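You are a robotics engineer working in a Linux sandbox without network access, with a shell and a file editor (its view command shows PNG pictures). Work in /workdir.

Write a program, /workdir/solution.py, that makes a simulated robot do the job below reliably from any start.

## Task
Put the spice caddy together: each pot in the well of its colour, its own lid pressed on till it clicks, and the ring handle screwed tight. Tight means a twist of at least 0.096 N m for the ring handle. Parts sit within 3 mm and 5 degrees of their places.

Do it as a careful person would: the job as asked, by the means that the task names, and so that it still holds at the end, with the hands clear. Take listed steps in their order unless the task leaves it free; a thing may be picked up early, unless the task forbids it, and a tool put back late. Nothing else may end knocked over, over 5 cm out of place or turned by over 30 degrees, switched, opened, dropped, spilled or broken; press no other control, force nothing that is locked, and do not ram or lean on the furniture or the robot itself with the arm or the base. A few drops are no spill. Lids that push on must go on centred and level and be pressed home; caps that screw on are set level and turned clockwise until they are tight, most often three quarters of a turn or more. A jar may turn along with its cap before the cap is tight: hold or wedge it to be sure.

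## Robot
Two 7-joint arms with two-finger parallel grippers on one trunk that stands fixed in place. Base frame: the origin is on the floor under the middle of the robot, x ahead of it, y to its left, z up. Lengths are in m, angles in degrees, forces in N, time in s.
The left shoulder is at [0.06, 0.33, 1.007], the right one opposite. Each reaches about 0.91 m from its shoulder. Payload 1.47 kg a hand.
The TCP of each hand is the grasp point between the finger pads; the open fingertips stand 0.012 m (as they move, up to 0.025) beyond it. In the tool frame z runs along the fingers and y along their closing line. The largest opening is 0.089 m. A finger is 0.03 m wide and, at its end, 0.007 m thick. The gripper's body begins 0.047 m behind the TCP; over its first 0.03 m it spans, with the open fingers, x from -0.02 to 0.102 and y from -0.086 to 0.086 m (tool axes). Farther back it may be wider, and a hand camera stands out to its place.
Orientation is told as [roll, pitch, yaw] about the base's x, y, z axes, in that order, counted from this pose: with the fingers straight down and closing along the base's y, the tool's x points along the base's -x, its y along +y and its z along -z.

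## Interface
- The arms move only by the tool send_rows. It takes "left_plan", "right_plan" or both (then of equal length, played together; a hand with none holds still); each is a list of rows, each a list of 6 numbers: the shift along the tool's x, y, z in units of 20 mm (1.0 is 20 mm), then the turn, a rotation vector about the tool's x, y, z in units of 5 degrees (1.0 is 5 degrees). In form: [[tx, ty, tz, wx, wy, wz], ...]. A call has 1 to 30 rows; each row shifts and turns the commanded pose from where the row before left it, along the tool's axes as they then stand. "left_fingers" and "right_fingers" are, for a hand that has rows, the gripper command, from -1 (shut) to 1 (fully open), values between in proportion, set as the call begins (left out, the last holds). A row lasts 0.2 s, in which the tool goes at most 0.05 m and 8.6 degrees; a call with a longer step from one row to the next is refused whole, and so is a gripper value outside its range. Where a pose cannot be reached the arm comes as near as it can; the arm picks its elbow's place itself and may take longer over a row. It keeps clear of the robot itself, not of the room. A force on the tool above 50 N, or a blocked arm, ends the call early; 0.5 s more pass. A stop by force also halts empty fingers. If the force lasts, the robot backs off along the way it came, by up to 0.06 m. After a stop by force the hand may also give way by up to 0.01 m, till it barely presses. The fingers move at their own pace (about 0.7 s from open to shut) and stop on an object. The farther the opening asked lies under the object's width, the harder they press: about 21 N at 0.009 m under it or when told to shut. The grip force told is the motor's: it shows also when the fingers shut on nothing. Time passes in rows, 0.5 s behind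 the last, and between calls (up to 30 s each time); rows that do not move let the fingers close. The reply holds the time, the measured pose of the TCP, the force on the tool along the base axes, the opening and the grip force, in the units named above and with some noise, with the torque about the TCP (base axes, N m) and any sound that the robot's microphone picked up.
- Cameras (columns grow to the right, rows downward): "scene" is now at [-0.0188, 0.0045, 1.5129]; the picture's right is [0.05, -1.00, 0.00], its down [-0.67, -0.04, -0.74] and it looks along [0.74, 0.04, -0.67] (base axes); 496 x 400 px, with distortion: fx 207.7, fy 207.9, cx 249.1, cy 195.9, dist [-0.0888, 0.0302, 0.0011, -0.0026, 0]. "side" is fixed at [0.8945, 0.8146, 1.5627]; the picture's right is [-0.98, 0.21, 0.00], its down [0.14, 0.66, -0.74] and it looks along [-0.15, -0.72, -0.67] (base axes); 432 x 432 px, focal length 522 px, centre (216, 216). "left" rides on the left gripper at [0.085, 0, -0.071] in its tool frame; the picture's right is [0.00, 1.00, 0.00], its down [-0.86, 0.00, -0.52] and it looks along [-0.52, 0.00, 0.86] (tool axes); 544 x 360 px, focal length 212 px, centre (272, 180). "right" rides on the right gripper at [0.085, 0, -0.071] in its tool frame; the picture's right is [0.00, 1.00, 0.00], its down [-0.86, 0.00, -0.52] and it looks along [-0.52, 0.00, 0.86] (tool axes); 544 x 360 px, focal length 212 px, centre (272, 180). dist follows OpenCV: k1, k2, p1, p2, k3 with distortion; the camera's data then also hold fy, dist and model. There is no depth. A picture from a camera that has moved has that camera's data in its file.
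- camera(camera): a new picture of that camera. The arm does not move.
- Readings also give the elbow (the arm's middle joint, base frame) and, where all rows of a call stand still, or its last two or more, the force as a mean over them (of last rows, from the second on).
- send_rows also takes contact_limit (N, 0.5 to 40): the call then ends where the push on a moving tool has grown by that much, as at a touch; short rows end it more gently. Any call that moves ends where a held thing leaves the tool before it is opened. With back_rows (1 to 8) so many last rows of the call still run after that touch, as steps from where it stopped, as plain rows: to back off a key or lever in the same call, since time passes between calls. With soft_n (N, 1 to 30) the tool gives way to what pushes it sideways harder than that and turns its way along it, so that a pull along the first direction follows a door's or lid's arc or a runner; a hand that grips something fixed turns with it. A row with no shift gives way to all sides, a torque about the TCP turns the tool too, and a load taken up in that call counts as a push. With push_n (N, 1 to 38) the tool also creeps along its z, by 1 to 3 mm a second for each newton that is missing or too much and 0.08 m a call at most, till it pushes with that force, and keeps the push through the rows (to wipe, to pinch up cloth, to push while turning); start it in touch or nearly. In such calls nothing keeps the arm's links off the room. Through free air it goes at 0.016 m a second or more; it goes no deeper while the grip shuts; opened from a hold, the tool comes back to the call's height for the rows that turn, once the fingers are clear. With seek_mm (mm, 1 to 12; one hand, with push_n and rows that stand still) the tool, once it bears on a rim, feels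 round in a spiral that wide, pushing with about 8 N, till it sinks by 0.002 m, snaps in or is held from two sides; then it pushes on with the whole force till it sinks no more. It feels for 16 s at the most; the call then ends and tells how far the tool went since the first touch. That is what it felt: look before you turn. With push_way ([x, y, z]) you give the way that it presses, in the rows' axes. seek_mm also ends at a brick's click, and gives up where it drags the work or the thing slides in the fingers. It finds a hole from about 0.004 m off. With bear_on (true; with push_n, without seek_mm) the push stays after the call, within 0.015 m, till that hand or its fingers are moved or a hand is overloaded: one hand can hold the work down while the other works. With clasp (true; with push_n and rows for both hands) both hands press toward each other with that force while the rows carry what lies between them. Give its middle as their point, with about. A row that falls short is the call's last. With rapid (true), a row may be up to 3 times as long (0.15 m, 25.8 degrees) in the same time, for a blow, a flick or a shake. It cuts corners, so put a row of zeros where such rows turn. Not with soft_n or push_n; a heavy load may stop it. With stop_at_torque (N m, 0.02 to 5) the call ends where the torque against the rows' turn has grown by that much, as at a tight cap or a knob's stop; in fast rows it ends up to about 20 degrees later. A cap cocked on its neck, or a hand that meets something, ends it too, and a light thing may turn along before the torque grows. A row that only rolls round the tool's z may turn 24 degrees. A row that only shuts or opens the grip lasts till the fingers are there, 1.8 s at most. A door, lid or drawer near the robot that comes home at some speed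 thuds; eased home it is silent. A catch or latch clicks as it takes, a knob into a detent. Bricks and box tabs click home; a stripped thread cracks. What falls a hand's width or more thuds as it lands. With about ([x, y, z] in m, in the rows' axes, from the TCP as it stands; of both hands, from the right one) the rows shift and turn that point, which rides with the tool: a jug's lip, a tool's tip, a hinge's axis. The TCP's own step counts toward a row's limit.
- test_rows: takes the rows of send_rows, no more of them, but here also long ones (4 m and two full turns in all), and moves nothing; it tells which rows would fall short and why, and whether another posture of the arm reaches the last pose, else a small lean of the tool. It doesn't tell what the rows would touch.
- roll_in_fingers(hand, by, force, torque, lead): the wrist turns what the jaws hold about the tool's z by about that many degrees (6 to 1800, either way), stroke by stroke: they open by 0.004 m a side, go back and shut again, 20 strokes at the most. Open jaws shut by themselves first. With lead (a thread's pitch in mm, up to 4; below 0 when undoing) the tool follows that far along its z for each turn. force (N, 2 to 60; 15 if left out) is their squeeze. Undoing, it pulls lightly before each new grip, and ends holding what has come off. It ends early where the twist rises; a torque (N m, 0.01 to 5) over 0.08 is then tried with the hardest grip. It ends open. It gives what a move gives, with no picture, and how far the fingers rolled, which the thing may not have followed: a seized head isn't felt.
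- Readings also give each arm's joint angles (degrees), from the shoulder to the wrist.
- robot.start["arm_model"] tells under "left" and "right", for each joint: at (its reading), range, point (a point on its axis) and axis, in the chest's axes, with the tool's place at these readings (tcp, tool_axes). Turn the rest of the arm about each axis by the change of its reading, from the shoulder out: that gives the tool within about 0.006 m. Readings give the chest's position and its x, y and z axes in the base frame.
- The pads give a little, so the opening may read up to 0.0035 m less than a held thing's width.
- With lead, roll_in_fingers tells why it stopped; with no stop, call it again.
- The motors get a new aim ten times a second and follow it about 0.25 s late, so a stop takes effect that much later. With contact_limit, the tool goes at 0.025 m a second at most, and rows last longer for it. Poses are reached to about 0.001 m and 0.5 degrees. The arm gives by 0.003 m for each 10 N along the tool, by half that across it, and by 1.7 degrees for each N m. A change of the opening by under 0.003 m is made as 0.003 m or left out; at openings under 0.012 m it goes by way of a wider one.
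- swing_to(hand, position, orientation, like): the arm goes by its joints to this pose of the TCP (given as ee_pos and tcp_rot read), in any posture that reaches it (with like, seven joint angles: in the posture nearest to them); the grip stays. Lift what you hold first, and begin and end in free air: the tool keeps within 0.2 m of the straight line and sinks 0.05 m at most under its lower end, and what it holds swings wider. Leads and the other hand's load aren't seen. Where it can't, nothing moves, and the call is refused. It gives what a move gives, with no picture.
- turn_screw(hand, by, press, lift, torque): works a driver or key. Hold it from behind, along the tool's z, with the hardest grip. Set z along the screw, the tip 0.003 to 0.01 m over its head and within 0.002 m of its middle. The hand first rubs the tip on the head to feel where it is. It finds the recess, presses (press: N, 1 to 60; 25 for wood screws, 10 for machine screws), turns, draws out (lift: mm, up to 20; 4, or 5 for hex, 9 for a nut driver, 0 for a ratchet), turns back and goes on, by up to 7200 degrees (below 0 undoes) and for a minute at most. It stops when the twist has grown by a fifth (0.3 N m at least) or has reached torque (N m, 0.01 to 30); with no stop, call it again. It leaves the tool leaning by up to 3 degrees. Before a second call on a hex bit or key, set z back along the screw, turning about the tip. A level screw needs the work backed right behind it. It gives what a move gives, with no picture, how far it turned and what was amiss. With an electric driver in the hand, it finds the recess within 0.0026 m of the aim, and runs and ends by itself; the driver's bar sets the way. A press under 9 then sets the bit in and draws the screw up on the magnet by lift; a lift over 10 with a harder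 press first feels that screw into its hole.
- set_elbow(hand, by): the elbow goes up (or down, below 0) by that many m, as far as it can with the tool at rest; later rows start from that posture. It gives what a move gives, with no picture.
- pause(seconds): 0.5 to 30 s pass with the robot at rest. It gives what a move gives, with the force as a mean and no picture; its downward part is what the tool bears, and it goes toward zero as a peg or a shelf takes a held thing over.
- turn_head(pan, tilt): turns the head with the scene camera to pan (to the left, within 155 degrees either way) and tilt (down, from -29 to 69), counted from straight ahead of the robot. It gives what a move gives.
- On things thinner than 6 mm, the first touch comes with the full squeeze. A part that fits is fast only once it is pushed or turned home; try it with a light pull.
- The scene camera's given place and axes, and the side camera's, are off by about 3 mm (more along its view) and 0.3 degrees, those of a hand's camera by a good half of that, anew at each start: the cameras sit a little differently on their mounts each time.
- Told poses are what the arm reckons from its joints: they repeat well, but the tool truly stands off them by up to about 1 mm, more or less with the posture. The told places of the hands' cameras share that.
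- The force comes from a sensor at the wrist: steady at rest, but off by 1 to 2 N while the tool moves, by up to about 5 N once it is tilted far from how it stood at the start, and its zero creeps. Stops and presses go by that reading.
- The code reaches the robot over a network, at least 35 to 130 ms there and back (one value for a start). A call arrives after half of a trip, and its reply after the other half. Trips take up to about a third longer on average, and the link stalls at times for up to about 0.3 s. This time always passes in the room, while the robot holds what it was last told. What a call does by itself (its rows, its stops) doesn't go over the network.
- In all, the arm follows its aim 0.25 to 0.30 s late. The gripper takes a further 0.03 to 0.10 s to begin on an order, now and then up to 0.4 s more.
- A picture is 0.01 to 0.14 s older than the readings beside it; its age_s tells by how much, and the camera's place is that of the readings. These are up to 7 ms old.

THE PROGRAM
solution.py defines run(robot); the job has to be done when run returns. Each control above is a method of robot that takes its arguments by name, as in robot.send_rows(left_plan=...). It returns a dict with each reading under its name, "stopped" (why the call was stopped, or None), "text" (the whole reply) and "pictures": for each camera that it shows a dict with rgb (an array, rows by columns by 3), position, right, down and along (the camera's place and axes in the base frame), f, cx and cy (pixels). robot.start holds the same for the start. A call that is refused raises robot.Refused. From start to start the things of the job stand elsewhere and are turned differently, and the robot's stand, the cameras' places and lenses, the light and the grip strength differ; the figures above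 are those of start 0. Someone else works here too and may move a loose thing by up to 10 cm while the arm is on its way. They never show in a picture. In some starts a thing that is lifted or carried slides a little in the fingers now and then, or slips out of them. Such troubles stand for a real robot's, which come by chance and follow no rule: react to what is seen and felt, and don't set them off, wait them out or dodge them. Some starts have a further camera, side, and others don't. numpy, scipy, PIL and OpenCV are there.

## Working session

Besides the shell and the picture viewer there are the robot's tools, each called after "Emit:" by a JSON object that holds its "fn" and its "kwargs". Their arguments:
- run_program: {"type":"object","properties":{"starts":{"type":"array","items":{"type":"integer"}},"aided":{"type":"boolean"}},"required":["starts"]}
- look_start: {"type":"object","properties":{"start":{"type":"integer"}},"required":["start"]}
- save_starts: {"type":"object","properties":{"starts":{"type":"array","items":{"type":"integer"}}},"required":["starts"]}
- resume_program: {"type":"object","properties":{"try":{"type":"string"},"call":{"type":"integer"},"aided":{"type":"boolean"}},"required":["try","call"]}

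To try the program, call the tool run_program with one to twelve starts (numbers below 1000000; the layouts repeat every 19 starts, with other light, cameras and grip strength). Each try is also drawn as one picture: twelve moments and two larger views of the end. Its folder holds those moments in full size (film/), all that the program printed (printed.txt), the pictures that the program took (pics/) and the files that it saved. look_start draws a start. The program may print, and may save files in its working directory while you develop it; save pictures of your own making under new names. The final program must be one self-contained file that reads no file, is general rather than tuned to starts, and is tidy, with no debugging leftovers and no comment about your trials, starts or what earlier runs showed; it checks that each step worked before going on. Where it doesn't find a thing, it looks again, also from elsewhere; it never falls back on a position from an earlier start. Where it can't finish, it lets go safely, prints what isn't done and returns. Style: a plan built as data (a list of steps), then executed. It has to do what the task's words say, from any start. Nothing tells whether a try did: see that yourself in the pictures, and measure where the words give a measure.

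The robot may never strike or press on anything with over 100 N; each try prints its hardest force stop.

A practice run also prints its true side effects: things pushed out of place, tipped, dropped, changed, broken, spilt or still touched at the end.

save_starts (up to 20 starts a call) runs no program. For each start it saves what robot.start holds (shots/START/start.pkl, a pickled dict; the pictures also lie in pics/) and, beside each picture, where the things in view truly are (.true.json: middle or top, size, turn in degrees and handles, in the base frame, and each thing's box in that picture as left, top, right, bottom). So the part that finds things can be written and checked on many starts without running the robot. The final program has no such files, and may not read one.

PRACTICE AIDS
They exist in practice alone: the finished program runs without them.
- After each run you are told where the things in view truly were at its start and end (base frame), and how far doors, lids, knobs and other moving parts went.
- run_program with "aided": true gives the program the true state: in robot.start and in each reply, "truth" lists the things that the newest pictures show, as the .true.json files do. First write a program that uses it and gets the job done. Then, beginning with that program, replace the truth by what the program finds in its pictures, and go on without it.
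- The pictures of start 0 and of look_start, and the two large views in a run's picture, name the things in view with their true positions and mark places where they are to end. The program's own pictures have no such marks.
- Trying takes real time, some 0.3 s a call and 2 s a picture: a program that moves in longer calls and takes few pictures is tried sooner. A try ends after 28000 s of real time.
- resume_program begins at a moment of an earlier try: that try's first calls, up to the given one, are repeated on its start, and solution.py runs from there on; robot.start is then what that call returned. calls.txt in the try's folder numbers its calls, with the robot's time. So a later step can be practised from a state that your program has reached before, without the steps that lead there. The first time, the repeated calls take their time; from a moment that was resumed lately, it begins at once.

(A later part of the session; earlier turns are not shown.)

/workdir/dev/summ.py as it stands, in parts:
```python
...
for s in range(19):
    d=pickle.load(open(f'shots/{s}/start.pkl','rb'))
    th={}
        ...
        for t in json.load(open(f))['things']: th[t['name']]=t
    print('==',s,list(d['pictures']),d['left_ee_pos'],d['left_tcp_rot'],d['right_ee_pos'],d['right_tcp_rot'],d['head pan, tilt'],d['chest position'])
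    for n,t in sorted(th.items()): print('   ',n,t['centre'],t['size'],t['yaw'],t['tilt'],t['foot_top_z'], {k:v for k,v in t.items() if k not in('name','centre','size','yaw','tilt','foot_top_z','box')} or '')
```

View /workdir/dev/side0.png

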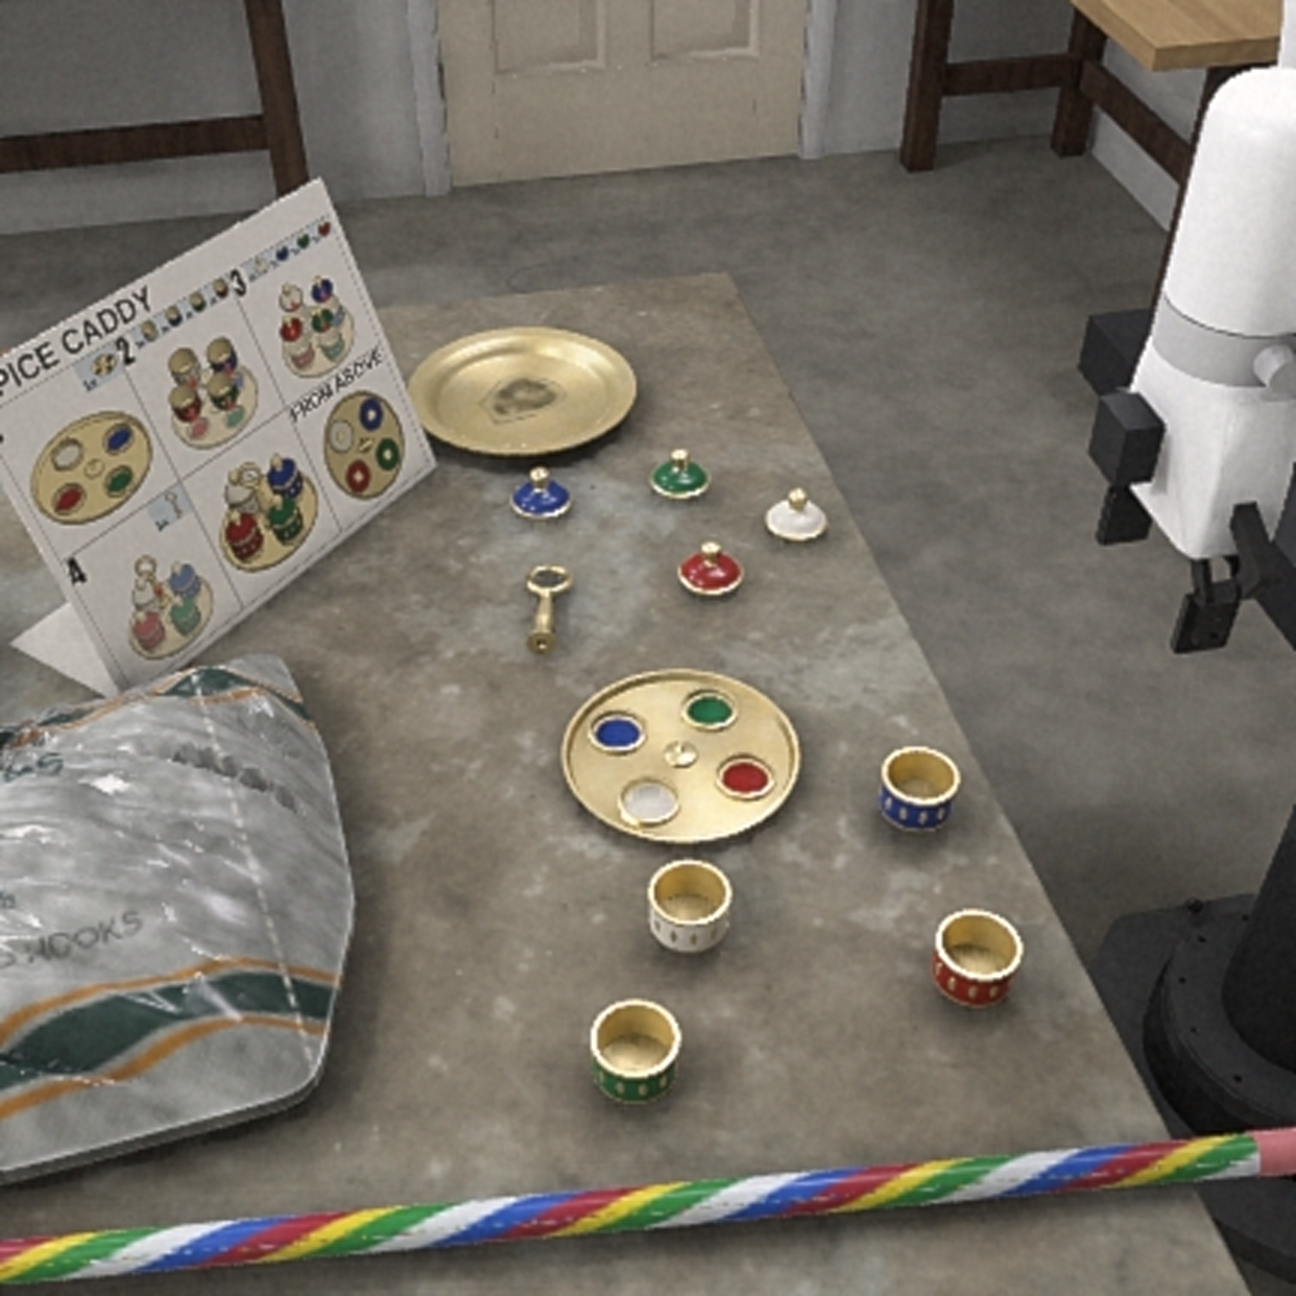

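View /workdir/dev/m0.png

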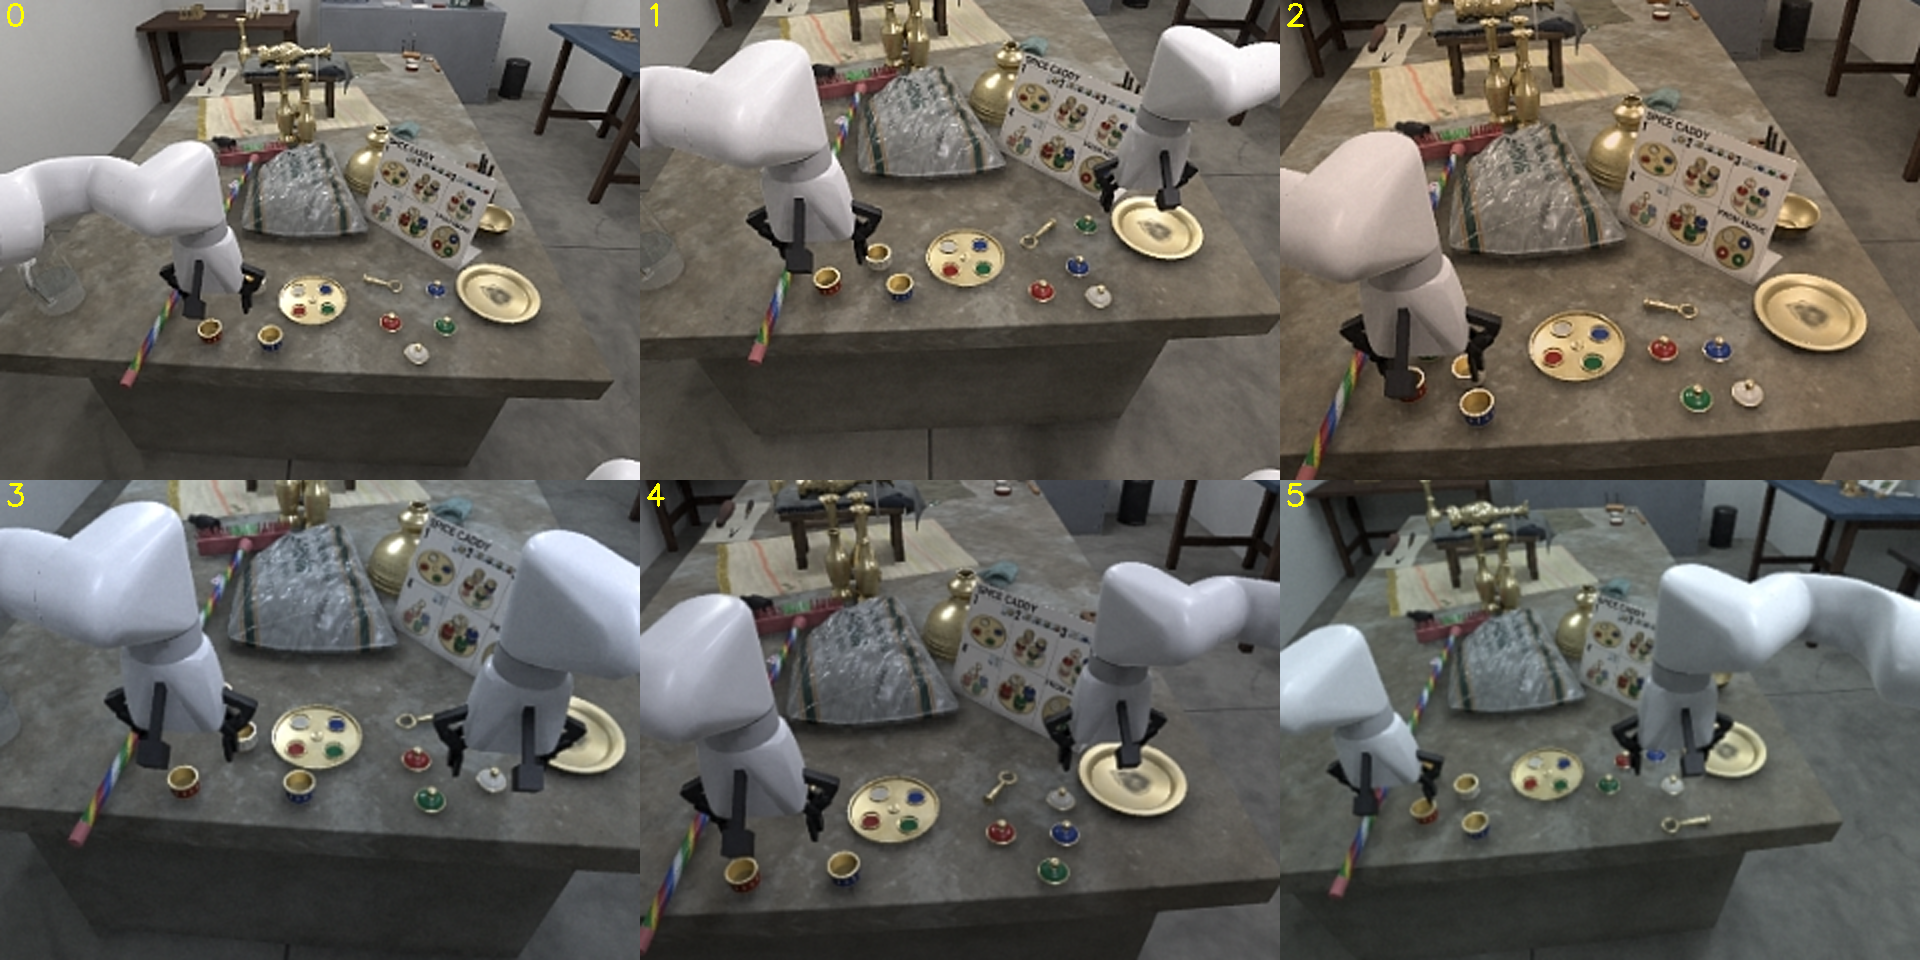

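```bash
cd /workdir; cat > dev/mont2.py <<'E'
import pickle, numpy as np, cv2
def load(s): return pickle.load(open(f'shots/{s}/start.pkl','rb'))
ims=[]
for s,c in [(1,'left'),(1,'right'),(4,'right'),(5,'right'),(6,'left'),(12,'right'),(15,'left'),(17,'left'),(9,'left')]:
    p=load(s)['pictures'][c]
    im=p['rgb'][:,:,::-1].copy()
    print(s,c,im.shape,p['f'],p.get('dist'))
    im=cv2.resize(im,(544,360))
    cv2.putText(im,f'{s}{c}',(5,25),0,1,(0,255,255),2)
    ims.append(im)
cv2.imwrite(f'dev/m.png',np.vstack([np.hstack(ims[i:i+3]) for i in range(0,len(ims),3)]))
for s in range(19):
    d=load(s)
    print(s,[(c,p['rgb'].shape[:2],p['f'],p['cx'],p['cy'],'dist' in p) for c,p in d['pictures'].items()], d['pictures']['scene']['position'])
E
python3 dev/mont2.py
```

```text
1 left (360, 544, 3) 212.1 None
1 right (360, 544, 3) 212.1 None
4 right (360, 544, 3) 212.1 None
5 right (360, 544, 3) 212.1 None
6 left (360, 544, 3) 212.1 None
12 right (360, 544, 3) 212.1 None
15 left (360, 544, 3) 212.1 None
17 left (360, 544, 3) 212.1 None
9 left (360, 544, 3) 212.1 None
0 [('scene', (400, 496), 207.7, 249.1, 195.9, True), ('right', (360, 544), 212.1, 272.0, 180.0, False), ('left', (360, 544), 212.1, 272.0, 180.0, False), ('side', (432, 432), 522.3, 216.0, 216.0, False)] [-0.0188  0.0045  1.5129]
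1 [('scene', (400, 496), 236.6, 249.1, 195.9, True), ('right', (360, 544), 212.1, 272.0, 180.0, False), ('left', (360, 544), 212.1, 272.0, 180.0, False), ('side', (432, 432), 383.3, 216.0, 216.0, False)] [-0.0235 -0.0038  1.5045]
2 [('scene', (400, 496), 288.0, 249.1, 195.9, True), ('right', (360, 544), 212.1, 272.0, 180.0, False), ('left', (360, 544), 212.1, 272.0, 180.0, False), ('side', (432, 432), 386.1, 216.0, 216.0, False)] [-0.0169 -0.0052  1.5169]
3 [('scene', (400, 496), 275.9, 249.1, 195.9, True), ('right', (360, 544), 212.1, 272.0, 180.0, False), ('left', (360, 544), 212.1, 272.0, 180.0, False), ('side', (432, 432), 593.5, 216.0, 216.0, False)] [-0.0229  0.0062  1.5057]
4 [('scene', (400, 496), 279.0, 249.1, 195.9, True), ('right', (360, 544), 212.1, 272.0, 180.0, False), ('left', (360, 544), 212.1, 272.0, 180.0, False), ('side', (432, 432), 445.1, 216.0, 216.0, False)] [-0.0178 -0.0058  1.5151]
5 [('scene', (400, 496), 220.5, 249.1, 195.9, True), ('right', (360, 544), 212.1, 272.0, 180.0, False), ('left', (360, 544), 212.1, 272.0, 180.0, False), ('side', (432, 432), 412.5, 216.0, 216.0, False)] [-0.0198 -0.009   1.5115]
6 [('scene', (400, 496), 241.0, 249.1, 195.9, True), ('right', (360, 544), 212.1, 272.0, 180.0, False), ('left', (360, 544), 212.1, 272.0, 180.0, False), ('side', (432, 432), 426.4, 216.0, 216.0, False)] [-0.0169  0.0068  1.5172]
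7 [('scene', (400, 496), 248.2, 249.1, 195.9, True), ('right', (360, 544), 212.1, 272.0, 180.0, False), ('left', (360, 544), 212.1, 272.0, 180.0, False), ('side', (432, 432), 453.8, 216.0, 216.0, False)] [-0.0308 -0.0083  1.4951]
8 [('scene', (400, 496), 246.3, 249.1, 195.9, True), ('right', (360, 544), 212.1, 272.0, 180.0, False), ('left', (360, 544), 212.1, 272.0, 180.0, False), ('side', (432, 432), 425.5, 216.0, 216.0, False)] [-2.2700e-02 -4.0000e-04  1.5056e+00]
9 [('scene', (400, 496), 248.3, 249.1, 195.9, True), ('right', (360, 544), 212.1, 272.0, 180.0, False), ('left', (360, 544), 212.1, 272.0, 180.0, False), ('side', (432, 432), 484.8, 216.0, 216.0, False)] [-0.0235 -0.006   1.5048]
10 [('scene', (400, 496), 267.5, 249.1, 195.9, True), ('right', (360, 544), 212.1, 272.0, 180.0, False), ('left', (360, 544), 212.1, 272.0, 180.0, False), ('side', (432, 432), 319.2, 216.0, 216.0, False)] [-0.0242  0.0039  1.5035]
11 [('scene', (400, 496), 209.2, 249.1, 195.9, True), ('right', (360, 544), 212.1, 272.0, 180.0, False), ('left', (360, 544), 212.1, 272.0, 180.0, False), ('side', (432, 432), 515.0, 216.0, 216.0, False)] [-0.0266  0.0122  1.5013]
12 [('scene', (400, 496), 273.4, 249.1, 195.9, True), ('right', (360, 544), 212.1, 272.0, 180.0, False), ('left', (360, 544), 212.1, 272.0, 180.0, False), ('side', (432, 432), 315.9, 216.0, 216.0, False)] [-0.0203 -0.0117  1.5112]
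13 [('scene', (400, 496), 210.2, 249.1, 195.9, True), ('right', (360, 544), 212.1, 272.0, 180.0, False), ('left', (360, 544), 212.1, 272.0, 180.0, False), ('side', (432, 432), 587.6, 216.0, 216.0, False)] [-0.024   0.0081  1.5042]
14 [('scene', (400, 496), 263.2, 249.1, 195.9, True), ('right', (360, 544), 212.1, 272.0, 180.0, False), ('left', (360, 544), 212.1, 272.0, 180.0, False), ('side', (432, 432), 501.8, 216.0, 216.0, False)] [-0.0256  0.0159  1.5037]
15 [('scene', (400, 496), 267.8, 249.1, 195.9, True), ('right', (360, 544), 212.1, 272.0, 180.0, False), ('left', (360, 544), 212.1, 272.0, 180.0, False), ('side', (432, 432), 462.6, 216.0, 216.0, False)] [-0.0176 -0.0163  1.5185]
16 [('scene', (400, 496), 269.7, 249.1, 195.9, True), ('right', (360, 544), 212.1, 272.0, 180.0, False), ('left', (360, 544), 212.1, 272.0, 180.0, False), ('side', (432, 432), 475.5, 216.0, 216.0, False)] [-0.0212  0.0185  1.512 ]
17 [('scene', (400, 496), 274.4, 249.1, 195.9, True), ('right', (360, 544), 212.1, 272.0, 180.0, False), ('left', (360, 544), 212.1, 272.0, 180.0, False), ('side', (432, 432), 323.2, 216.0, 216.0, False)] [-0.0265  0.0189  1.5033]
18 [('scene', (400, 496), 207.9, 249.1, 195.9, True), ('right', (360, 544), 212.1, 272.0, 180.0, False), ('left', (360, 544), 212.1, 272.0, 180.0, False), ('side', (432, 432), 485.8, 216.0, 216.0, False)] [-0.023   0.0061  1.5055]
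```

View /workdir/dev/m.png

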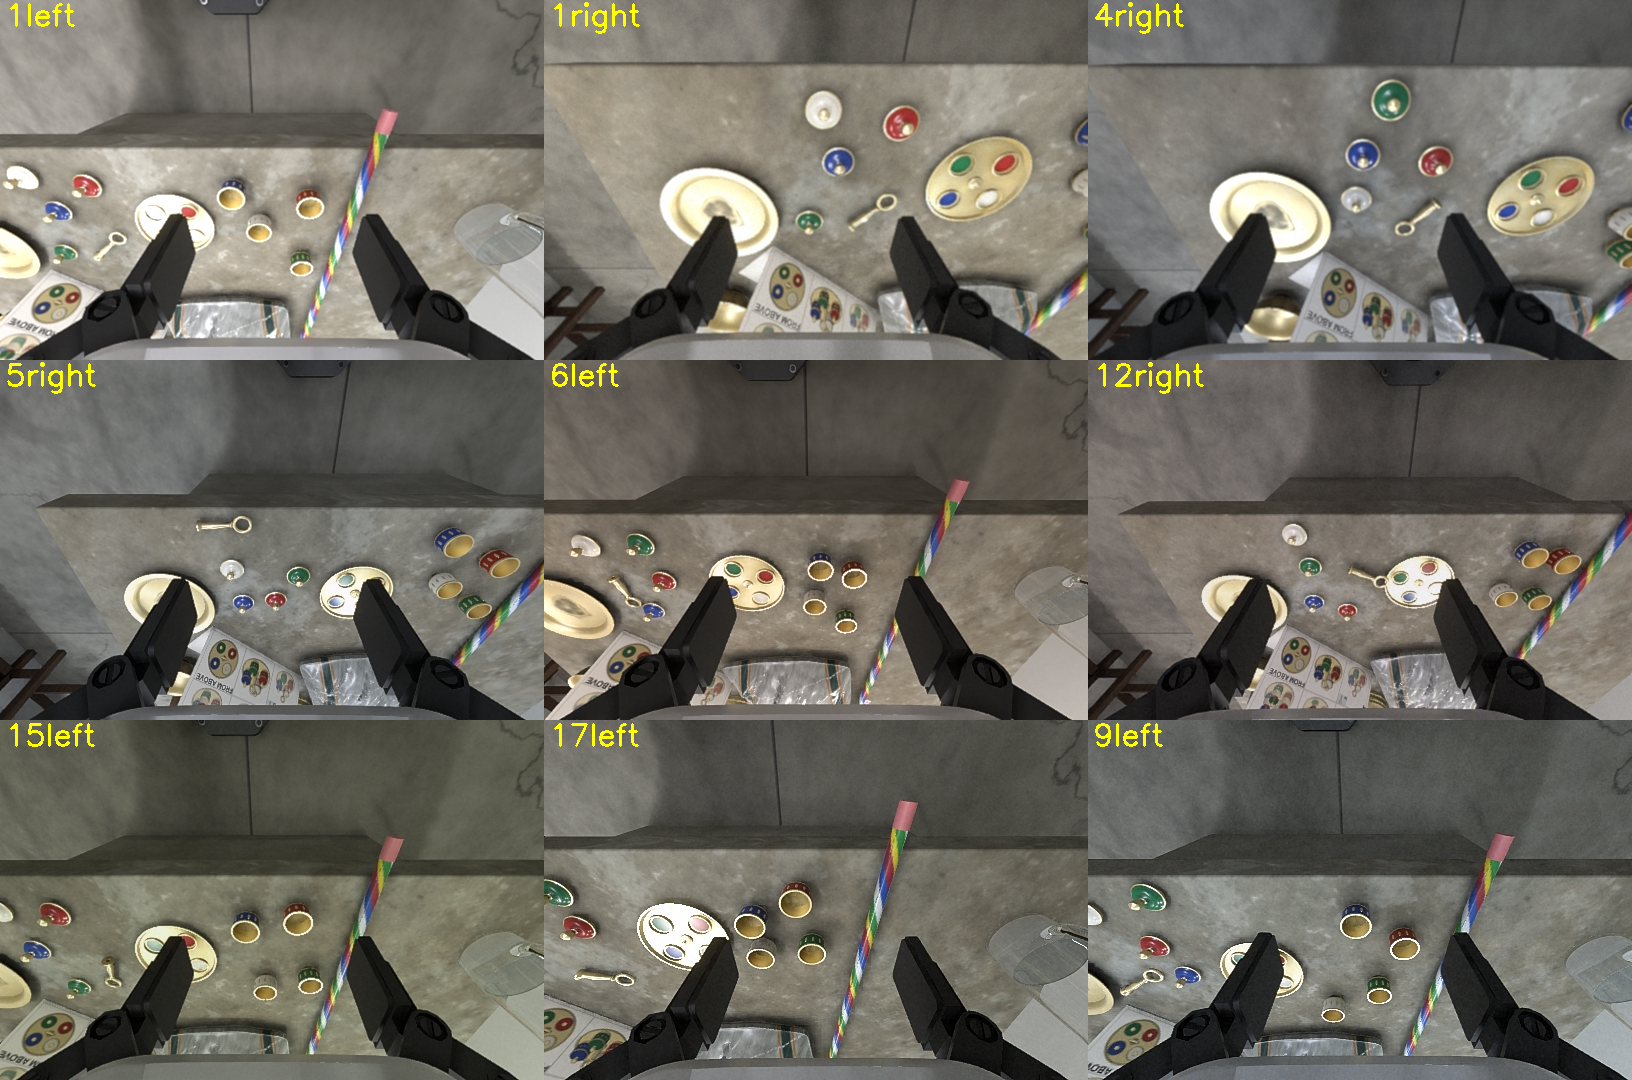

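```bash
cd /workdir; cat > dev/lib0.py <<'E'
import pickle, time
import numpy as np
from scipy.spatial.transform import Rotation as Rot
R0 = np.diag([-1., 1., -1.])
def ori(roll=0, pitch=0, yaw=0):
    return Rot.from_euler('xyz', [roll, pitch, yaw], degrees=True).as_matrix() @ R0
def rpy(R):
    return Rot.from_matrix(R @ R0).as_euler('xyz', degrees=True)
class Bot:
    def __init__(s, robot):
        s.r = robot; s.last = dict(robot.start); s.log = []; s.truth = {}
        s.take(robot.start)
    def take(s, rep):
        s.last.update(rep)
        for t in (rep.get('truth') or []) if not isinstance(rep.get('truth'), dict) else rep['truth']['things']:
            s.truth[t['name']] = t
        return rep
    def pose(s, h):
        return np.array(s.last[h + '_ee_pos']), ori(*s.last[h + '_tcp_rot'])
    def rows(s, h, p, R, step=0.04, turn=8.):
        p0, Ra = s.pose(h)
        R = Ra if R is None else R
        rv = Rot.from_matrix(Ra.T @ R).as_rotvec()
        n = int(max(1, np.ceil(np.linalg.norm(p - p0) / step), np.ceil(np.degrees(np.linalg.norm(rv)) / turn)))
        out = []
        for i in range(n):
            Ri = Ra @ Rot.from_rotvec(rv * i / n).as_matrix()
            out.append([float(v) for v in np.r_[Ri.T @ (p - p0) / n / 0.02, np.degrees(rv) / n / 5]])
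        return out
    def go(s, h, p, R=None, fingers=None, step=0.04, **kw):
        rows = s.rows(h, np.array(p, float), R, step)
        if fingers is not None: kw[h + '_fingers'] = fingers
        for i in range(0, len(rows), 30):
            rep = s.take(s.r.send_rows(**{h + '_plan': rows[i:i + 30]}, **kw))
        print('go', h, np.round(p, 4), None if R is None else rpy(R).round(1), '->', s.brief(h), rep['stopped'])
        return rep
    def brief(s, h):
        l = s.last
        return f"t={l['clock']} p={l[h+'_ee_pos']} r={l[h+'_tcp_rot']} F={l[h+'_wrist_force']} M={l[h+'_moment']} o={l[h+'_opening']} g={l[h+'_finger_force']} j={l[h+'_joint angles']}"
    def grip(s, h, f):
        rep = s.take(s.r.send_rows(**{h + '_plan': [[0] * 6], h + '_fingers': f}))
        print('grip', f, s.brief(h), rep['stopped'])
        return rep
    def snap(s, cam, name):
        rep = s.take(s.r.camera(camera=cam))
        p = dict(rep['pictures'][cam]); p['rgb'] = np.array(p['rgb'])
        p['read'] = {k: v for k, v in s.last.items() if k not in ('pictures', 'arm_model')}
        p['truth'] = dict(s.truth)
        pickle.dump(p, open(f'{name}.pkl', 'wb'))
        return rep
E
cat > dev/e1.py <<'E'
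def run(robot):
    b = Bot(robot)
    print(type(robot.start.get('truth')), robot.start.get('truth'))
    print([a for a in dir(robot) if not a.startswith('_')])
    T = {k: np.array(v['centre']) for k, v in b.truth.items()}
    rep = b.go('right', [0.6, -0.2, 1.0], ori())
    print(rep['text']); print(rep.keys(), list(rep['pictures']))
    rep = b.snap('right', 'r_over'); print(rep['text']); print(rep.keys())
    c = T['white pot lid']
    b.go('right', [c[0], c[1], 0.9], ori()); b.snap('right', 'lid_a')
    b.go('right', [c[0]+0.02, c[1], 0.815], ori()); b.snap('right', 'lid_b')
    c = T['red pot lid']
    b.go('right', [c[0], c[1], 0.9], ori()); 
    b.go('right', [c[0]+0.0, c[1], 0.815], ori()); b.snap('right', 'lid_c')
    c = T['ring handle']
    b.go('right', [c[0], c[1], 0.86], ori()); b.snap('right', 'han_a')
    b.go('right', [c[0]+0.03, c[1], 0.79], ori()); b.snap('right', 'han_b')
    b.go('right', [c[0], c[1], 0.86], ori())
    b.go('right', [c[0], c[1], 0.86], ori(yaw=-80)); b.snap('right', 'han_c')
    b.go('right', [c[0], c[1]+0.02, 0.795], ori(yaw=-80)); b.snap('right', 'han_d')
    b.go('right', [c[0], c[1], 0.9], ori(yaw=-80))
    b.go('right', [0.55, -0.3, 1.0], ori())
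    c = T['caddy plate']
    b.go('left', [c[0], c[1], 0.95], ori()); b.snap('left', 'pl_a')
    b.go('left', [c[0], c[1], 0.85], ori()); b.snap('left', 'pl_b')
    b.go('left', [c[0]+0.02, c[1], 0.80], ori()); b.snap('left', 'pl_c')
    b.go('left', [c[0]-0.04, c[1], 0.85], ori())
    b.go('left', [c[0]-0.04, c[1], 0.81], ori(pitch=-30)); b.snap('left', 'pl_d')
    b.go('left', [c[0]-0.04, c[1], 0.9], ori())
    c = T['blue spice pot']
    b.go('left', [c[0], c[1], 0.88], ori()); b.snap('left', 'pot_a')
    b.go('left', [c[0], c[1], 0.82], ori()); b.snap('left', 'pot_b')
    b.go('left', [c[0]-0.06, c[1], 0.82], ori(pitch=-40)); b.snap('left', 'pot_c')
    b.go('left', [c[0]-0.07, c[1], 0.785], ori(pitch=-50)); b.snap('left', 'pot_d')
    b.go('left', [c[0]-0.07, c[1], 0.9], ori())
    for h in ('left','right'):
        for y in (-170,-120,120,170):
            r = robot.test_rows(**{h+'_plan': b.rows(h, np.array([0.7,0.05,0.85]), ori(yaw=y))})
            print(h, y, r['text'], r.keys())
E
cat dev/lib0.py dev/e1.py > solution.py
```

```text
(no output)
```

Emit:
{"fn": "run_program", "kwargs": {"starts": [0], "aided": true}}

```text
start 0: the program ran to its end; ended at 39 s after 47 calls; force stops 0; side effects: none; picture: runs/002_start0/film.png
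truly, at the start (base frame, m): caddy plate middle [0.71, 0.064, 0.758], turned -83.0 degrees; red spice pot middle [0.576, 0.288, 0.77], turned -85.0 degrees; green spice pot middle [0.793, 0.309, 0.77], turned -62.0 degrees; blue spice pot middle [0.564, 0.148, 0.77], turned -72.0 degrees; white spice pot middle [0.738, 0.212, 0.77], turned -97.0 degrees; ring handle middle [0.776, -0.117, 0.757], turned -13.0 degrees; red pot lid middle [0.641, -0.127, 0.769], turned -167.0 degrees; green pot lid middle [0.636, -0.256, 0.769], turned 168.0 degrees; blue pot lid middle [0.758, -0.253, 0.769], turned 139.0 degrees; white pot lid middle [0.554, -0.18, 0.769], turned -80.0 degrees
truly, at the end (base frame, m): caddy plate middle [0.71, 0.064, 0.758], turned -83.0 degrees; red spice pot middle [0.576, 0.288, 0.77], turned -85.0 degrees; green spice pot middle [0.793, 0.309, 0.77], turned -62.0 degrees; blue spice pot middle [0.564, 0.148, 0.77], turned -72.0 degrees; white spice pot middle [0.738, 0.212, 0.77], turned -97.0 degrees; ring handle middle [0.776, -0.117, 0.757], turned -13.0 degrees; red pot lid middle [0.641, -0.127, 0.769], turned -167.0 degrees; green pot lid middle [0.636, -0.256, 0.769], turned 168.0 degrees; blue pot lid middle [0.758, -0.253, 0.769], turned 139.0 degrees; white pot lid middle [0.554, -0.18, 0.769], turned -80.0 degrees; plain brass plate middle [0.75, -0.41, 0.76], turned 0.0 degrees
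155.4, 4.0, -38.1, -125.0] None
go left [0.494 0.148 0.9  ] [0. 0. 0.] -> t=38.1 p=[0.4942, 0.1468, 0.9001] r=[0.2, 0.0, -0.1] F=[-0.2, -0.4, 0.3] M=[0.05, -0.03, 0.01] o=0.0887 g=0.0 j=[86.0, 11.2, -65.3, 122.5, 12.4, 53.5, -166.5] None
left -170 left hand would fall short: row 9, 10, 11, 12, 13, 14, 15, 16, 17, 18, 19, 20, 21, 22 (row 9: joint 7 at its end (1 is at the shoulder); short by 0.01 m and 7.0 degrees; another posture of the arm reaches the last pose) dict_keys(['stopped', 'text', 'left hand would fall short', 'truth', 'pictures'])
left -120 left hand would fall short: row 8, 9, 10, 11, 12, 13, 14, 15 (row 8: joint 7 at its end (1 is at the shoulder); short by 0.012 m and 6.0 degrees; another posture of the arm reaches the last pose) dict_keys(['stopped', 'text', 'left hand would fall short', 'truth', 'pictures'])
left 120 every row is in reach dict_keys(['stopped', 'text', 'every row is in reach', 'truth', 'pictures'])
left 170 every row is in reach dict_keys(['stopped', 'text', 'every row is in reach', 'truth', 'pictures'])
right -170 right hand would fall short: row 5, 6, 7, 8, 9, 10, 11, 12, 13, 14, 15, 16, 17, 18, 19, 20, 21, 22 (row 5: joint 7 at its end (1 is at the shoulder); short by 0.019 m and 8.0 degrees; no clear posture reaches the last pose from here; it does with the tool turned by [25.0, -17.0, 0.0] degrees about the base axes) dict_keys(['stopped', 'text', 'right hand would fall short', 'truth', 'pictures'])
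right -120 right hand would fall short: row 4, 5, 6, 7, 8, 9, 10, 11, 12, 13, 14, 15 (row 4: joint 7 at its end (1 is at the shoulder); short by 0.015 m and 4.0 degrees; no clear posture reaches the last pose from here; it does with the tool turned by [26.0, -15.0, 0.0] degrees about the base axes) dict_keys(['stopped', 'text', 'right hand would fall short', 'truth', 'pictures'])
right 120 right hand would fall short: row 15, 16 (row 15: the arm is stretched; short by 0.012 m and 3.0 degrees; no clear posture reaches the last pose from here; it does with the tool turned by [15.0, -26.0, 0.0] degrees about the base axes) dict_keys(['stopped', 'text', 'right hand would fall short', 'truth', 'pictures'])
right 170 right hand would fall short: row 21, 22 (row 21: the arm is stretched; short by 0.019 m and 8.0 degrees; no clear posture reaches the last pose from here; it does with the tool turned by [30.0, -5.0, 0.0] degrees about the base axes) dict_keys(['stopped', 'text', 'right hand would fall short', 'truth', 'pictures'])
```

```bash
cd /workdir; ls runs/002_start0 runs/002_start0/pics | head -70; cut -c1-330 runs/002_start0/printed.txt | head -90; head -20 runs/002_start0/calls.txt | cut -c1-200
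```

```text
runs/002_start0:
calls.txt
film
film.png
han_a.pkl
han_b.pkl
han_c.pkl
han_d.pkl
lid_a.pkl
lid_b.pkl
lid_c.pkl
pics
pl_a.pkl
pl_b.pkl
pl_c.pkl
pl_d.pkl
pot_a.pkl
pot_b.pkl
pot_c.pkl
pot_d.pkl
printed.txt
r_over.pkl
solution.py

runs/002_start0/pics:
000_left.json
000_left.png
000_right.json
000_right.png
000_scene.json
000_scene.png
000_side.json
000_side.png
002_right.json
002_right.png
005_right.json
005_right.png
007_right.json
007_right.png
010_right.json
010_right.png
013_right.json
013_right.png
015_right.json
015_right.png
018_right.json
018_right.png
020_right.json
020_right.png
025_left.json
025_left.png
027_left.json
027_left.png
030_left.json
030_left.png
033_left.json
033_left.png
037_left.json
037_left.png
039_left.json
039_left.png
041_left.json
041_left.png
043_left.json
043_left.png
<class 'list'> [{'name': 'caddy plate', 'centre': [0.71, 0.064, 0.758], 'size': [0.168, 0.168, 0.017], 'yaw': -83.0, 'tilt': 0, 'foot_top_z': [0.75, 0.767]}, {'name': 'red spice pot', 'centre': [0.576, 0.288, 0.77], 'size': [0.051, 0.051, 0.04], 'yaw': -85.0, 'tilt': 0, 'foot_top_z': [0.75, 0.79]}, {'name': 'green spice pot', 'c
['Refused', 'start']
go right [ 0.6 -0.2  1. ] [0. 0. 0.] -> t=4.4 p=[0.6006, -0.2014, 1.0002] r=[-0.1, 0.0, 0.1] F=[-0.2, 0.0, 0.1] M=[0.0, -0.02, 0.0] o=0.0887 g=0.0 j=[64.6, 29.8, -66.2, 90.4, 27.7, 78.0, 175.3] None
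clock: 4.4
left_ee_pos: [0.4659, 0.2055, 0.9938]
left_tcp_rot: [0.2, -0.1, -0.1]
left_wrist_force: [-0.2, 0.2, 0.2]
left_moment: [-0.03, -0.04, 0.01]
left_opening: 0.0887
left_finger_force: 0.2
left_joint angles: [80.9, -19.1, -57.3, 122.3, -17.4, 69.1, -148.6]
left_elbow: [0.0931, 0.405, 1.2929]
right_ee_pos: [0.6006, -0.2014, 1.0002]
right_tcp_rot: [-0.1, 0.0, 0.1]
right_wrist_force: [-0.2, 0.0, 0.1]
right_moment: [0.0, -0.02, 0.0]
right_opening: 0.0887
right_finger_force: 0.0
right_joint angles: [64.6, 29.8, -66.2, 90.4, 27.7, 78.0, 175.3]
right_elbow: [0.1741, -0.2021, 1.2511]
right joints allow a turn about the tool's z of: [10.0, -360.0]
chest position: [-0.0001, 0.0001, 1.0072]
chest axes: [[1.0, 0.0, 0.0], [0.0, 1.0, 0.0], [0.0, 0.0, 1.0]]
head pan, tilt: [3.1, 42.3]
dict_keys(['stopped', 'text', 'clock', 'left_ee_pos', 'left_tcp_rot', 'left_wrist_force', 'left_moment', 'left_opening', 'left_finger_force', 'left_joint angles', 'left_elbow', 'right_ee_pos', 'right_tcp_rot', 'right_wrist_force', 'right_moment', 'right_opening', 'right_finger_force', 'right_joint angles', 'right_elbow', "right 
taken
dict_keys(['stopped', 'text', 'taken', 'truth', 'pictures'])
go right [ 0.554 -0.18   0.9  ] [0. 0. 0.] -> t=6.5 p=[0.5544, -0.178, 0.9003] r=[-0.1, 0.0, 0.1] F=[0.0, -0.4, 0.2] M=[0.05, 0.0, 0.0] o=0.0887 g=0.0 j=[80.1, 34.8, -73.8, 110.1, 37.3, 64.4, 171.3] None
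go right [ 0.574 -0.18   0.815] [0. 0. 0.] -> t=8.0 p=[0.5736, -0.1803, 0.8152] r=[0.3, 0.2, -0.4] F=[0.1, -0.3, 0.4] M=[0.05, 0.02, -0.01] o=0.0887 g=0.0 j=[69.2, 43.0, -61.7, 109.2, 46.2, 57.2, 166.4] None
go right [ 0.641 -0.127  0.9  ] [0. 0. 0.] -> t=9.6 p=[0.6414, -0.1265, 0.9001] r=[0.0, 0.0, 0.2] F=[-0.3, 0.0, -0.1] M=[0.02, -0.04, 0.0] o=0.0887 g=0.1 j=[60.5, 48.9, -62.1, 82.1, 43.6, 75.1, 175.3] None
go right [ 0.641 -0.127  0.815] [0. 0. 0.] -> t=10.9 p=[0.6409, -0.1272, 0.8148] r=[0.0, 0.0, 0.2] F=[0.2, -0.3, 0.3] M=[0.05, 0.02, 0.0] o=0.0887 g=0.0 j=[59.3, 54.1, -56.8, 86.9, 48.1, 65.8, 172.7] None
go right [ 0.776 -0.117  0.86 ] [0. 0. 0.] -> t=12.5 p=[0.7249, -0.1209, 0.8435] r=[0.0, -0.1, -0.2] F=[-0.1, -0.3, 0.2] M=[0.05, 0.0, 0.0] o=0.0887 g=0.0 j=[44.6, 83.0, -92.7, 49.1, 86.5, 96.5, 175.4] None
go right [ 0.806 -0.117  0.79 ] [0. 0. 0.] -> t=13.4 p=[0.7261, -0.1206, 0.8414] r=[0.1, -0.1, 0.2] F=[-0.3, -0.1, 0.1] M=[0.01, -0.04, -0.01] o=0.0887 g=0.1 j=[44.1, 83.0, -92.4, 48.2, 86.5, 96.4, 175.3] None
go right [ 0.776 -0.117  0.86 ] [0. 0. 0.] -> t=14.3 p=[0.7268, -0.1201, 0.8421] r=[0.1, -0.1, 0.3] F=[-0.3, -0.1, 0.0] M=[0.0, -0.05, -0.01] o=0.0887 g=0.0 j=[43.7, 84.4, -95.6, 47.6, 89.7, 97.8, 175.5] None
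go right [ 0.776 -0.117  0.86 ] [  0.   0. -80.] -> t=15.2 p=[0.7269, -0.1202, 0.8424] r=[0.1, -0.1, 0.3] F=[-0.3, -0.3, 0.1] M=[0.04, -0.04, -0.01] o=0.0887 g=0.1 j=[43.7, 84.3, -95.6, 47.6, 89.7, 97.8, 175.5] None
go right [ 0.776 -0.097  0.795] [  0.   0. -80.] -> t=16.1 p=[0.7268, -0.1202, 0.8423] r=[0.1, -0.1, 0.3] F=[-0.1, -0.1, 0.1] M=[0.01, -0.01, -0.01] o=0.0887 g=0.1 j=[43.7, 84.3, -95.6, 47.6, 89.7, 97.8, 175.5] None
go right [ 0.776 -0.117  0.9  ] [  0.   0. -80.] -> t=17.0 p=[0.7269, -0.1202, 0.8423] r=[0.1, -0.1, 0.3] F=[-0.1, -0.1, 0.0] M=[0.01, -0.02, -0.01] o=0.0887 g=0.1 j=[43.7, 84.3, -95.6, 47.6, 89.7, 97.8, 175.5] None
go right [ 0.55 -0.3   1.  ] [0. 0. 0.] -> t=19.2 p=[0.5492, -0.2987, 0.9995] r=[0.1, -0.3, 0.0] F=[0.0, 0.0, -0.2] M=[0.01, 0.0, 0.0] o=0.0887 g=0.0 j=[67.0, 75.8, -115.2, 102.5, 69.8, 110.3, 137.7] None
go left [0.71  0.064 0.95 ] [0. 0. 0.] -> t=22.4 p=[0.7043, 0.067, 0.9512] r=[-0.1, -0.1, 0.0] F=[0.0, 0.3, -0.1] M=[-0.06, 0.0, 0.01] o=0.0887 g=0.0 j=[28.8, 65.5, -37.6, 21.2, 34.1, 97.2, -164.1] None
go left [0.71  0.064 0.85 ] [0. 0. 0.] -> t=23.8 p=[0.7101, 0.0641, 0.8504] r=[0.0, 0.0, -0.1] F=[-0.1, 0.5, -0.4] M=[-0.07, -0.02, 0.0] o=0.0887 g=0.0 j=[35.6, 61.4, -31.5, 47.4, 28.1, 77.0, -167.8] None
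go left [0.73  0.064 0.8  ] [0. 0. 0.] -> t=25.8 p=[0.7304, 0.065, 0.7988] r=[0.0, 0.0, -0.1] F=[0.0, 0.4, -0.3] M=[-0.07, -0.01, 0.0] o=0.0887 g=0.1 j=[29.6, 73.1, -28.6, 32.3, 27.9, 78.3, -165.6] None
go left [0.67  0.064 0.85 ] [0. 0. 0.] -> t=26.9 p=[0.6698, 0.0648, 0.8484] r=[0.0, 0.0, 0.1] F=[-0.1, 0.6, -1.2] M=[-0.09, 0.0, 0.0] o=0.0887 g=0.1 j=[44.6, 50.9, -34.6, 68.8, 28.3, 68.3, -170.0] None
go left [0.67  0.064 0.81 ] [  0. -30.   0.] -> t=28.5 p=[0.6703, 0.0633, 0.8119] r=[0.2, -30.0, 0.1] F=[0.0, 1.0, -0.2] M=[-0.14, -0.04, -0.05] o=0.0887 g=0.0 j=[56.4, 41.6, -32.9, 105.2, 18.0, 13.3, -161.1] None
go left [0.67  0.064 0.9  ] [0. 0. 0.] -> t=30.2 p=[0.67, 0.0629, 0.9013] r=[-0.2, -0.1, 0.0] F=[-0.5, 0.4, 0.2] M=[-0.06, -0.05, 0.0] o=0.0887 g=0.0 j=[36.9, 45.4, -22.4, 64.7, 16.7, 72.7, -164.3] None
go left [0.564 0.148 0.88 ] [0. 0. 0.] -> t=31.6 p=[0.5632, 0.1488, 0.8792] r=[-0.3, -0.1, 0.0] F=[0.0, 0.1, -0.1] M=[-0.02, 0.0, 0.01] o=0.0887 g=0.1 j=[44.8, 19.5, -27.5, 109.4, 11.4, 53.5, -168.2] None
go left [0.564 0.148 0.82 ] [0. 0. 0.] -> t=32.7 p=[0.5651, 0.1481, 0.8204] r=[0.3, 0.1, -0.1] F=[0.1, 0.4, 0.1] M=[-0.06, 0.0, 0.01] o=0.0887 g=0.0 j=[42.6, 25.6, -24.6, 111.3, 14.0, 46.2, -169.7] None
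go left [0.504 0.148 0.82 ] [  0. -40.   0.] -> t=34.7 p=[0.5036, 0.1474, 0.8197] r=[-0.1, -39.6, 0.0] F=[0.1, 0.7, 0.5] M=[-0.1, 0.05, -0.07] o=0.0887 g=0.0 j=[94.2, 27.8, -66.3, 152.9, -6.8, -18.4, -134.7] None
go left [0.494 0.148 0.785] [  0. -50.   0.] -> t=35.9 p=[0.4944, 0.1494, 0.785] r=[-0.1, -50.3, 0.2] F=[-0.5, 0.9, 0.0] M=[-0.12, -0.04, -0.11] o=0.0887 g=0.1 j=[93.3, 48.1, -57.1, 155.4, 4.0, -38.1, -125.0] None
go left [0.494 0.148 0.9  ] [0. 0. 0.] -> t=38.1 p=[0.4942, 0.1468, 0.9001] r=[0.2, 0.0, -0.1] F=[-0.2, -0.4, 0.3] M=[0.05, -0.03, 0.01] o=0.0887 g=0.0 j=[86.0, 11.2, -65.3, 122.5, 12.4, 53.5, -166.5] None
left -170 left hand would fall short: row 9, 10, 11, 12, 13, 14, 15, 16, 17, 18, 19, 20, 21, 22 (row 9: joint 7 at its end (1 is at the shoulder); short by 0.01 m and 7.0 degrees; another posture of the arm reaches the last pose) dict_keys(['stopped', 'text', 'left hand would fall short', 'truth', 'pictures'])
left -120 left hand would fall short: row 8, 9, 10, 11, 12, 13, 14, 15 (row 8: joint 7 at its end (1 is at the shoulder); short by 0.012 m and 6.0 degrees; another posture of the arm reaches the last pose) dict_keys(['stopped', 'text', 'left hand would fall short', 'truth', 'pictures'])
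left 120 every row is in reach dict_keys(['stopped', 'text', 'every row is in reach', 'truth', 'pictures'])
left 170 every row is in reach dict_keys(['stopped', 'text', 'every row is in reach', 'truth', 'pictures'])
right -170 right hand would fall short: row 5, 6, 7, 8, 9, 10, 11, 12, 13, 14, 15, 16, 17, 18, 19, 20, 21, 22 (row 5: joint 7 at its end (1 is at the shoulder); short by 0.019 m and 8.0 degrees; no clear posture reaches the last pose from here; it does with the tool turned by [25.0, -17.0, 0.0] degrees about the base axes) dict_
right -120 right hand would fall short: row 4, 5, 6, 7, 8, 9, 10, 11, 12, 13, 14, 15 (row 4: joint 7 at its end (1 is at the shoulder); short by 0.015 m and 4.0 degrees; no clear posture reaches the last pose from here; it does with the tool turned by [26.0, -15.0, 0.0] degrees about the base axes) dict_keys(['stopped', 'text', 
right 120 right hand would fall short: row 15, 16 (row 15: the arm is stretched; short by 0.012 m and 3.0 degrees; no clear posture reaches the last pose from here; it does with the tool turned by [15.0, -26.0, 0.0] degrees about the base axes) dict_keys(['stopped', 'text', 'right hand would fall short', 'truth', 'pictures'])
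right 170 right hand would fall short: row 21, 22 (row 21: the arm is stretched; short by 0.019 m and 8.0 degrees; no clear posture reaches the last pose from here; it does with the tool turned by [30.0, -5.0, 0.0] degrees about the base axes) dict_keys(['stopped', 'text', 'right hand would fall short', 'truth', 'pictures'])
1 4.4 s send_rows
2 4.4 s camera
3 6.5 s send_rows
4 6.6 s camera
5 8.0 s send_rows
6 8.1 s camera
7 9.6 s send_rows
8 10.9 s send_rows
9 10.9 s camera
10 12.5 s send_rows
11 12.6 s camera
12 13.4 s send_rows
13 13.5 s camera
14 14.3 s send_rows
15 15.2 s send_rows
16 15.2 s camera
17 16.1 s send_rows
18 16.1 s camera
19 17.0 s send_rows
20 19.2 s send_rows
```

```bash
cd /workdir; cat > dev/show.py <<'E'
import pickle, sys, cv2, numpy as np
def crop(p, box=None, k=2):
    im = p['rgb'][:, :, ::-1]
    if box: im = im[box[1]:box[3], box[0]:box[2]]
    return cv2.resize(im, None, fx=k, fy=k, interpolation=cv2.INTER_CUBIC)
def grid(ims, n):
    h = max(i.shape[0] for i in ims); w = max(i.shape[1] for i in ims)
    ims = [cv2.copyMakeBorder(i, 0, h - i.shape[0], 0, w - i.shape[1], 0) for i in ims]
    while len(ims) % n: ims.append(np.zeros_like(ims[0]))
    return np.vstack([np.hstack(ims[i:i + n]) for i in range(0, len(ims), n)])
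if __name__ == '__main__':
    d = sys.argv[1]; k = float(sys.argv[2]); n = int(sys.argv[3]); box = eval(sys.argv[4])
    ims = []
    for nm in sys.argv[5:]:
        im = crop(pickle.load(open(f'{d}/{nm}.pkl', 'rb')), box, k)
        cv2.putText(im, nm, (5, 20), 0, 0.6, (0, 255, 255), 2); ims.append(im)
    cv2.imwrite('dev/m.png', grid(ims, n))
E
python3 dev/show.py runs/002_start0 1.5 2 None pl_b pl_c pl_d pot_b pot_c pot_d
```

```text
(no output)
```

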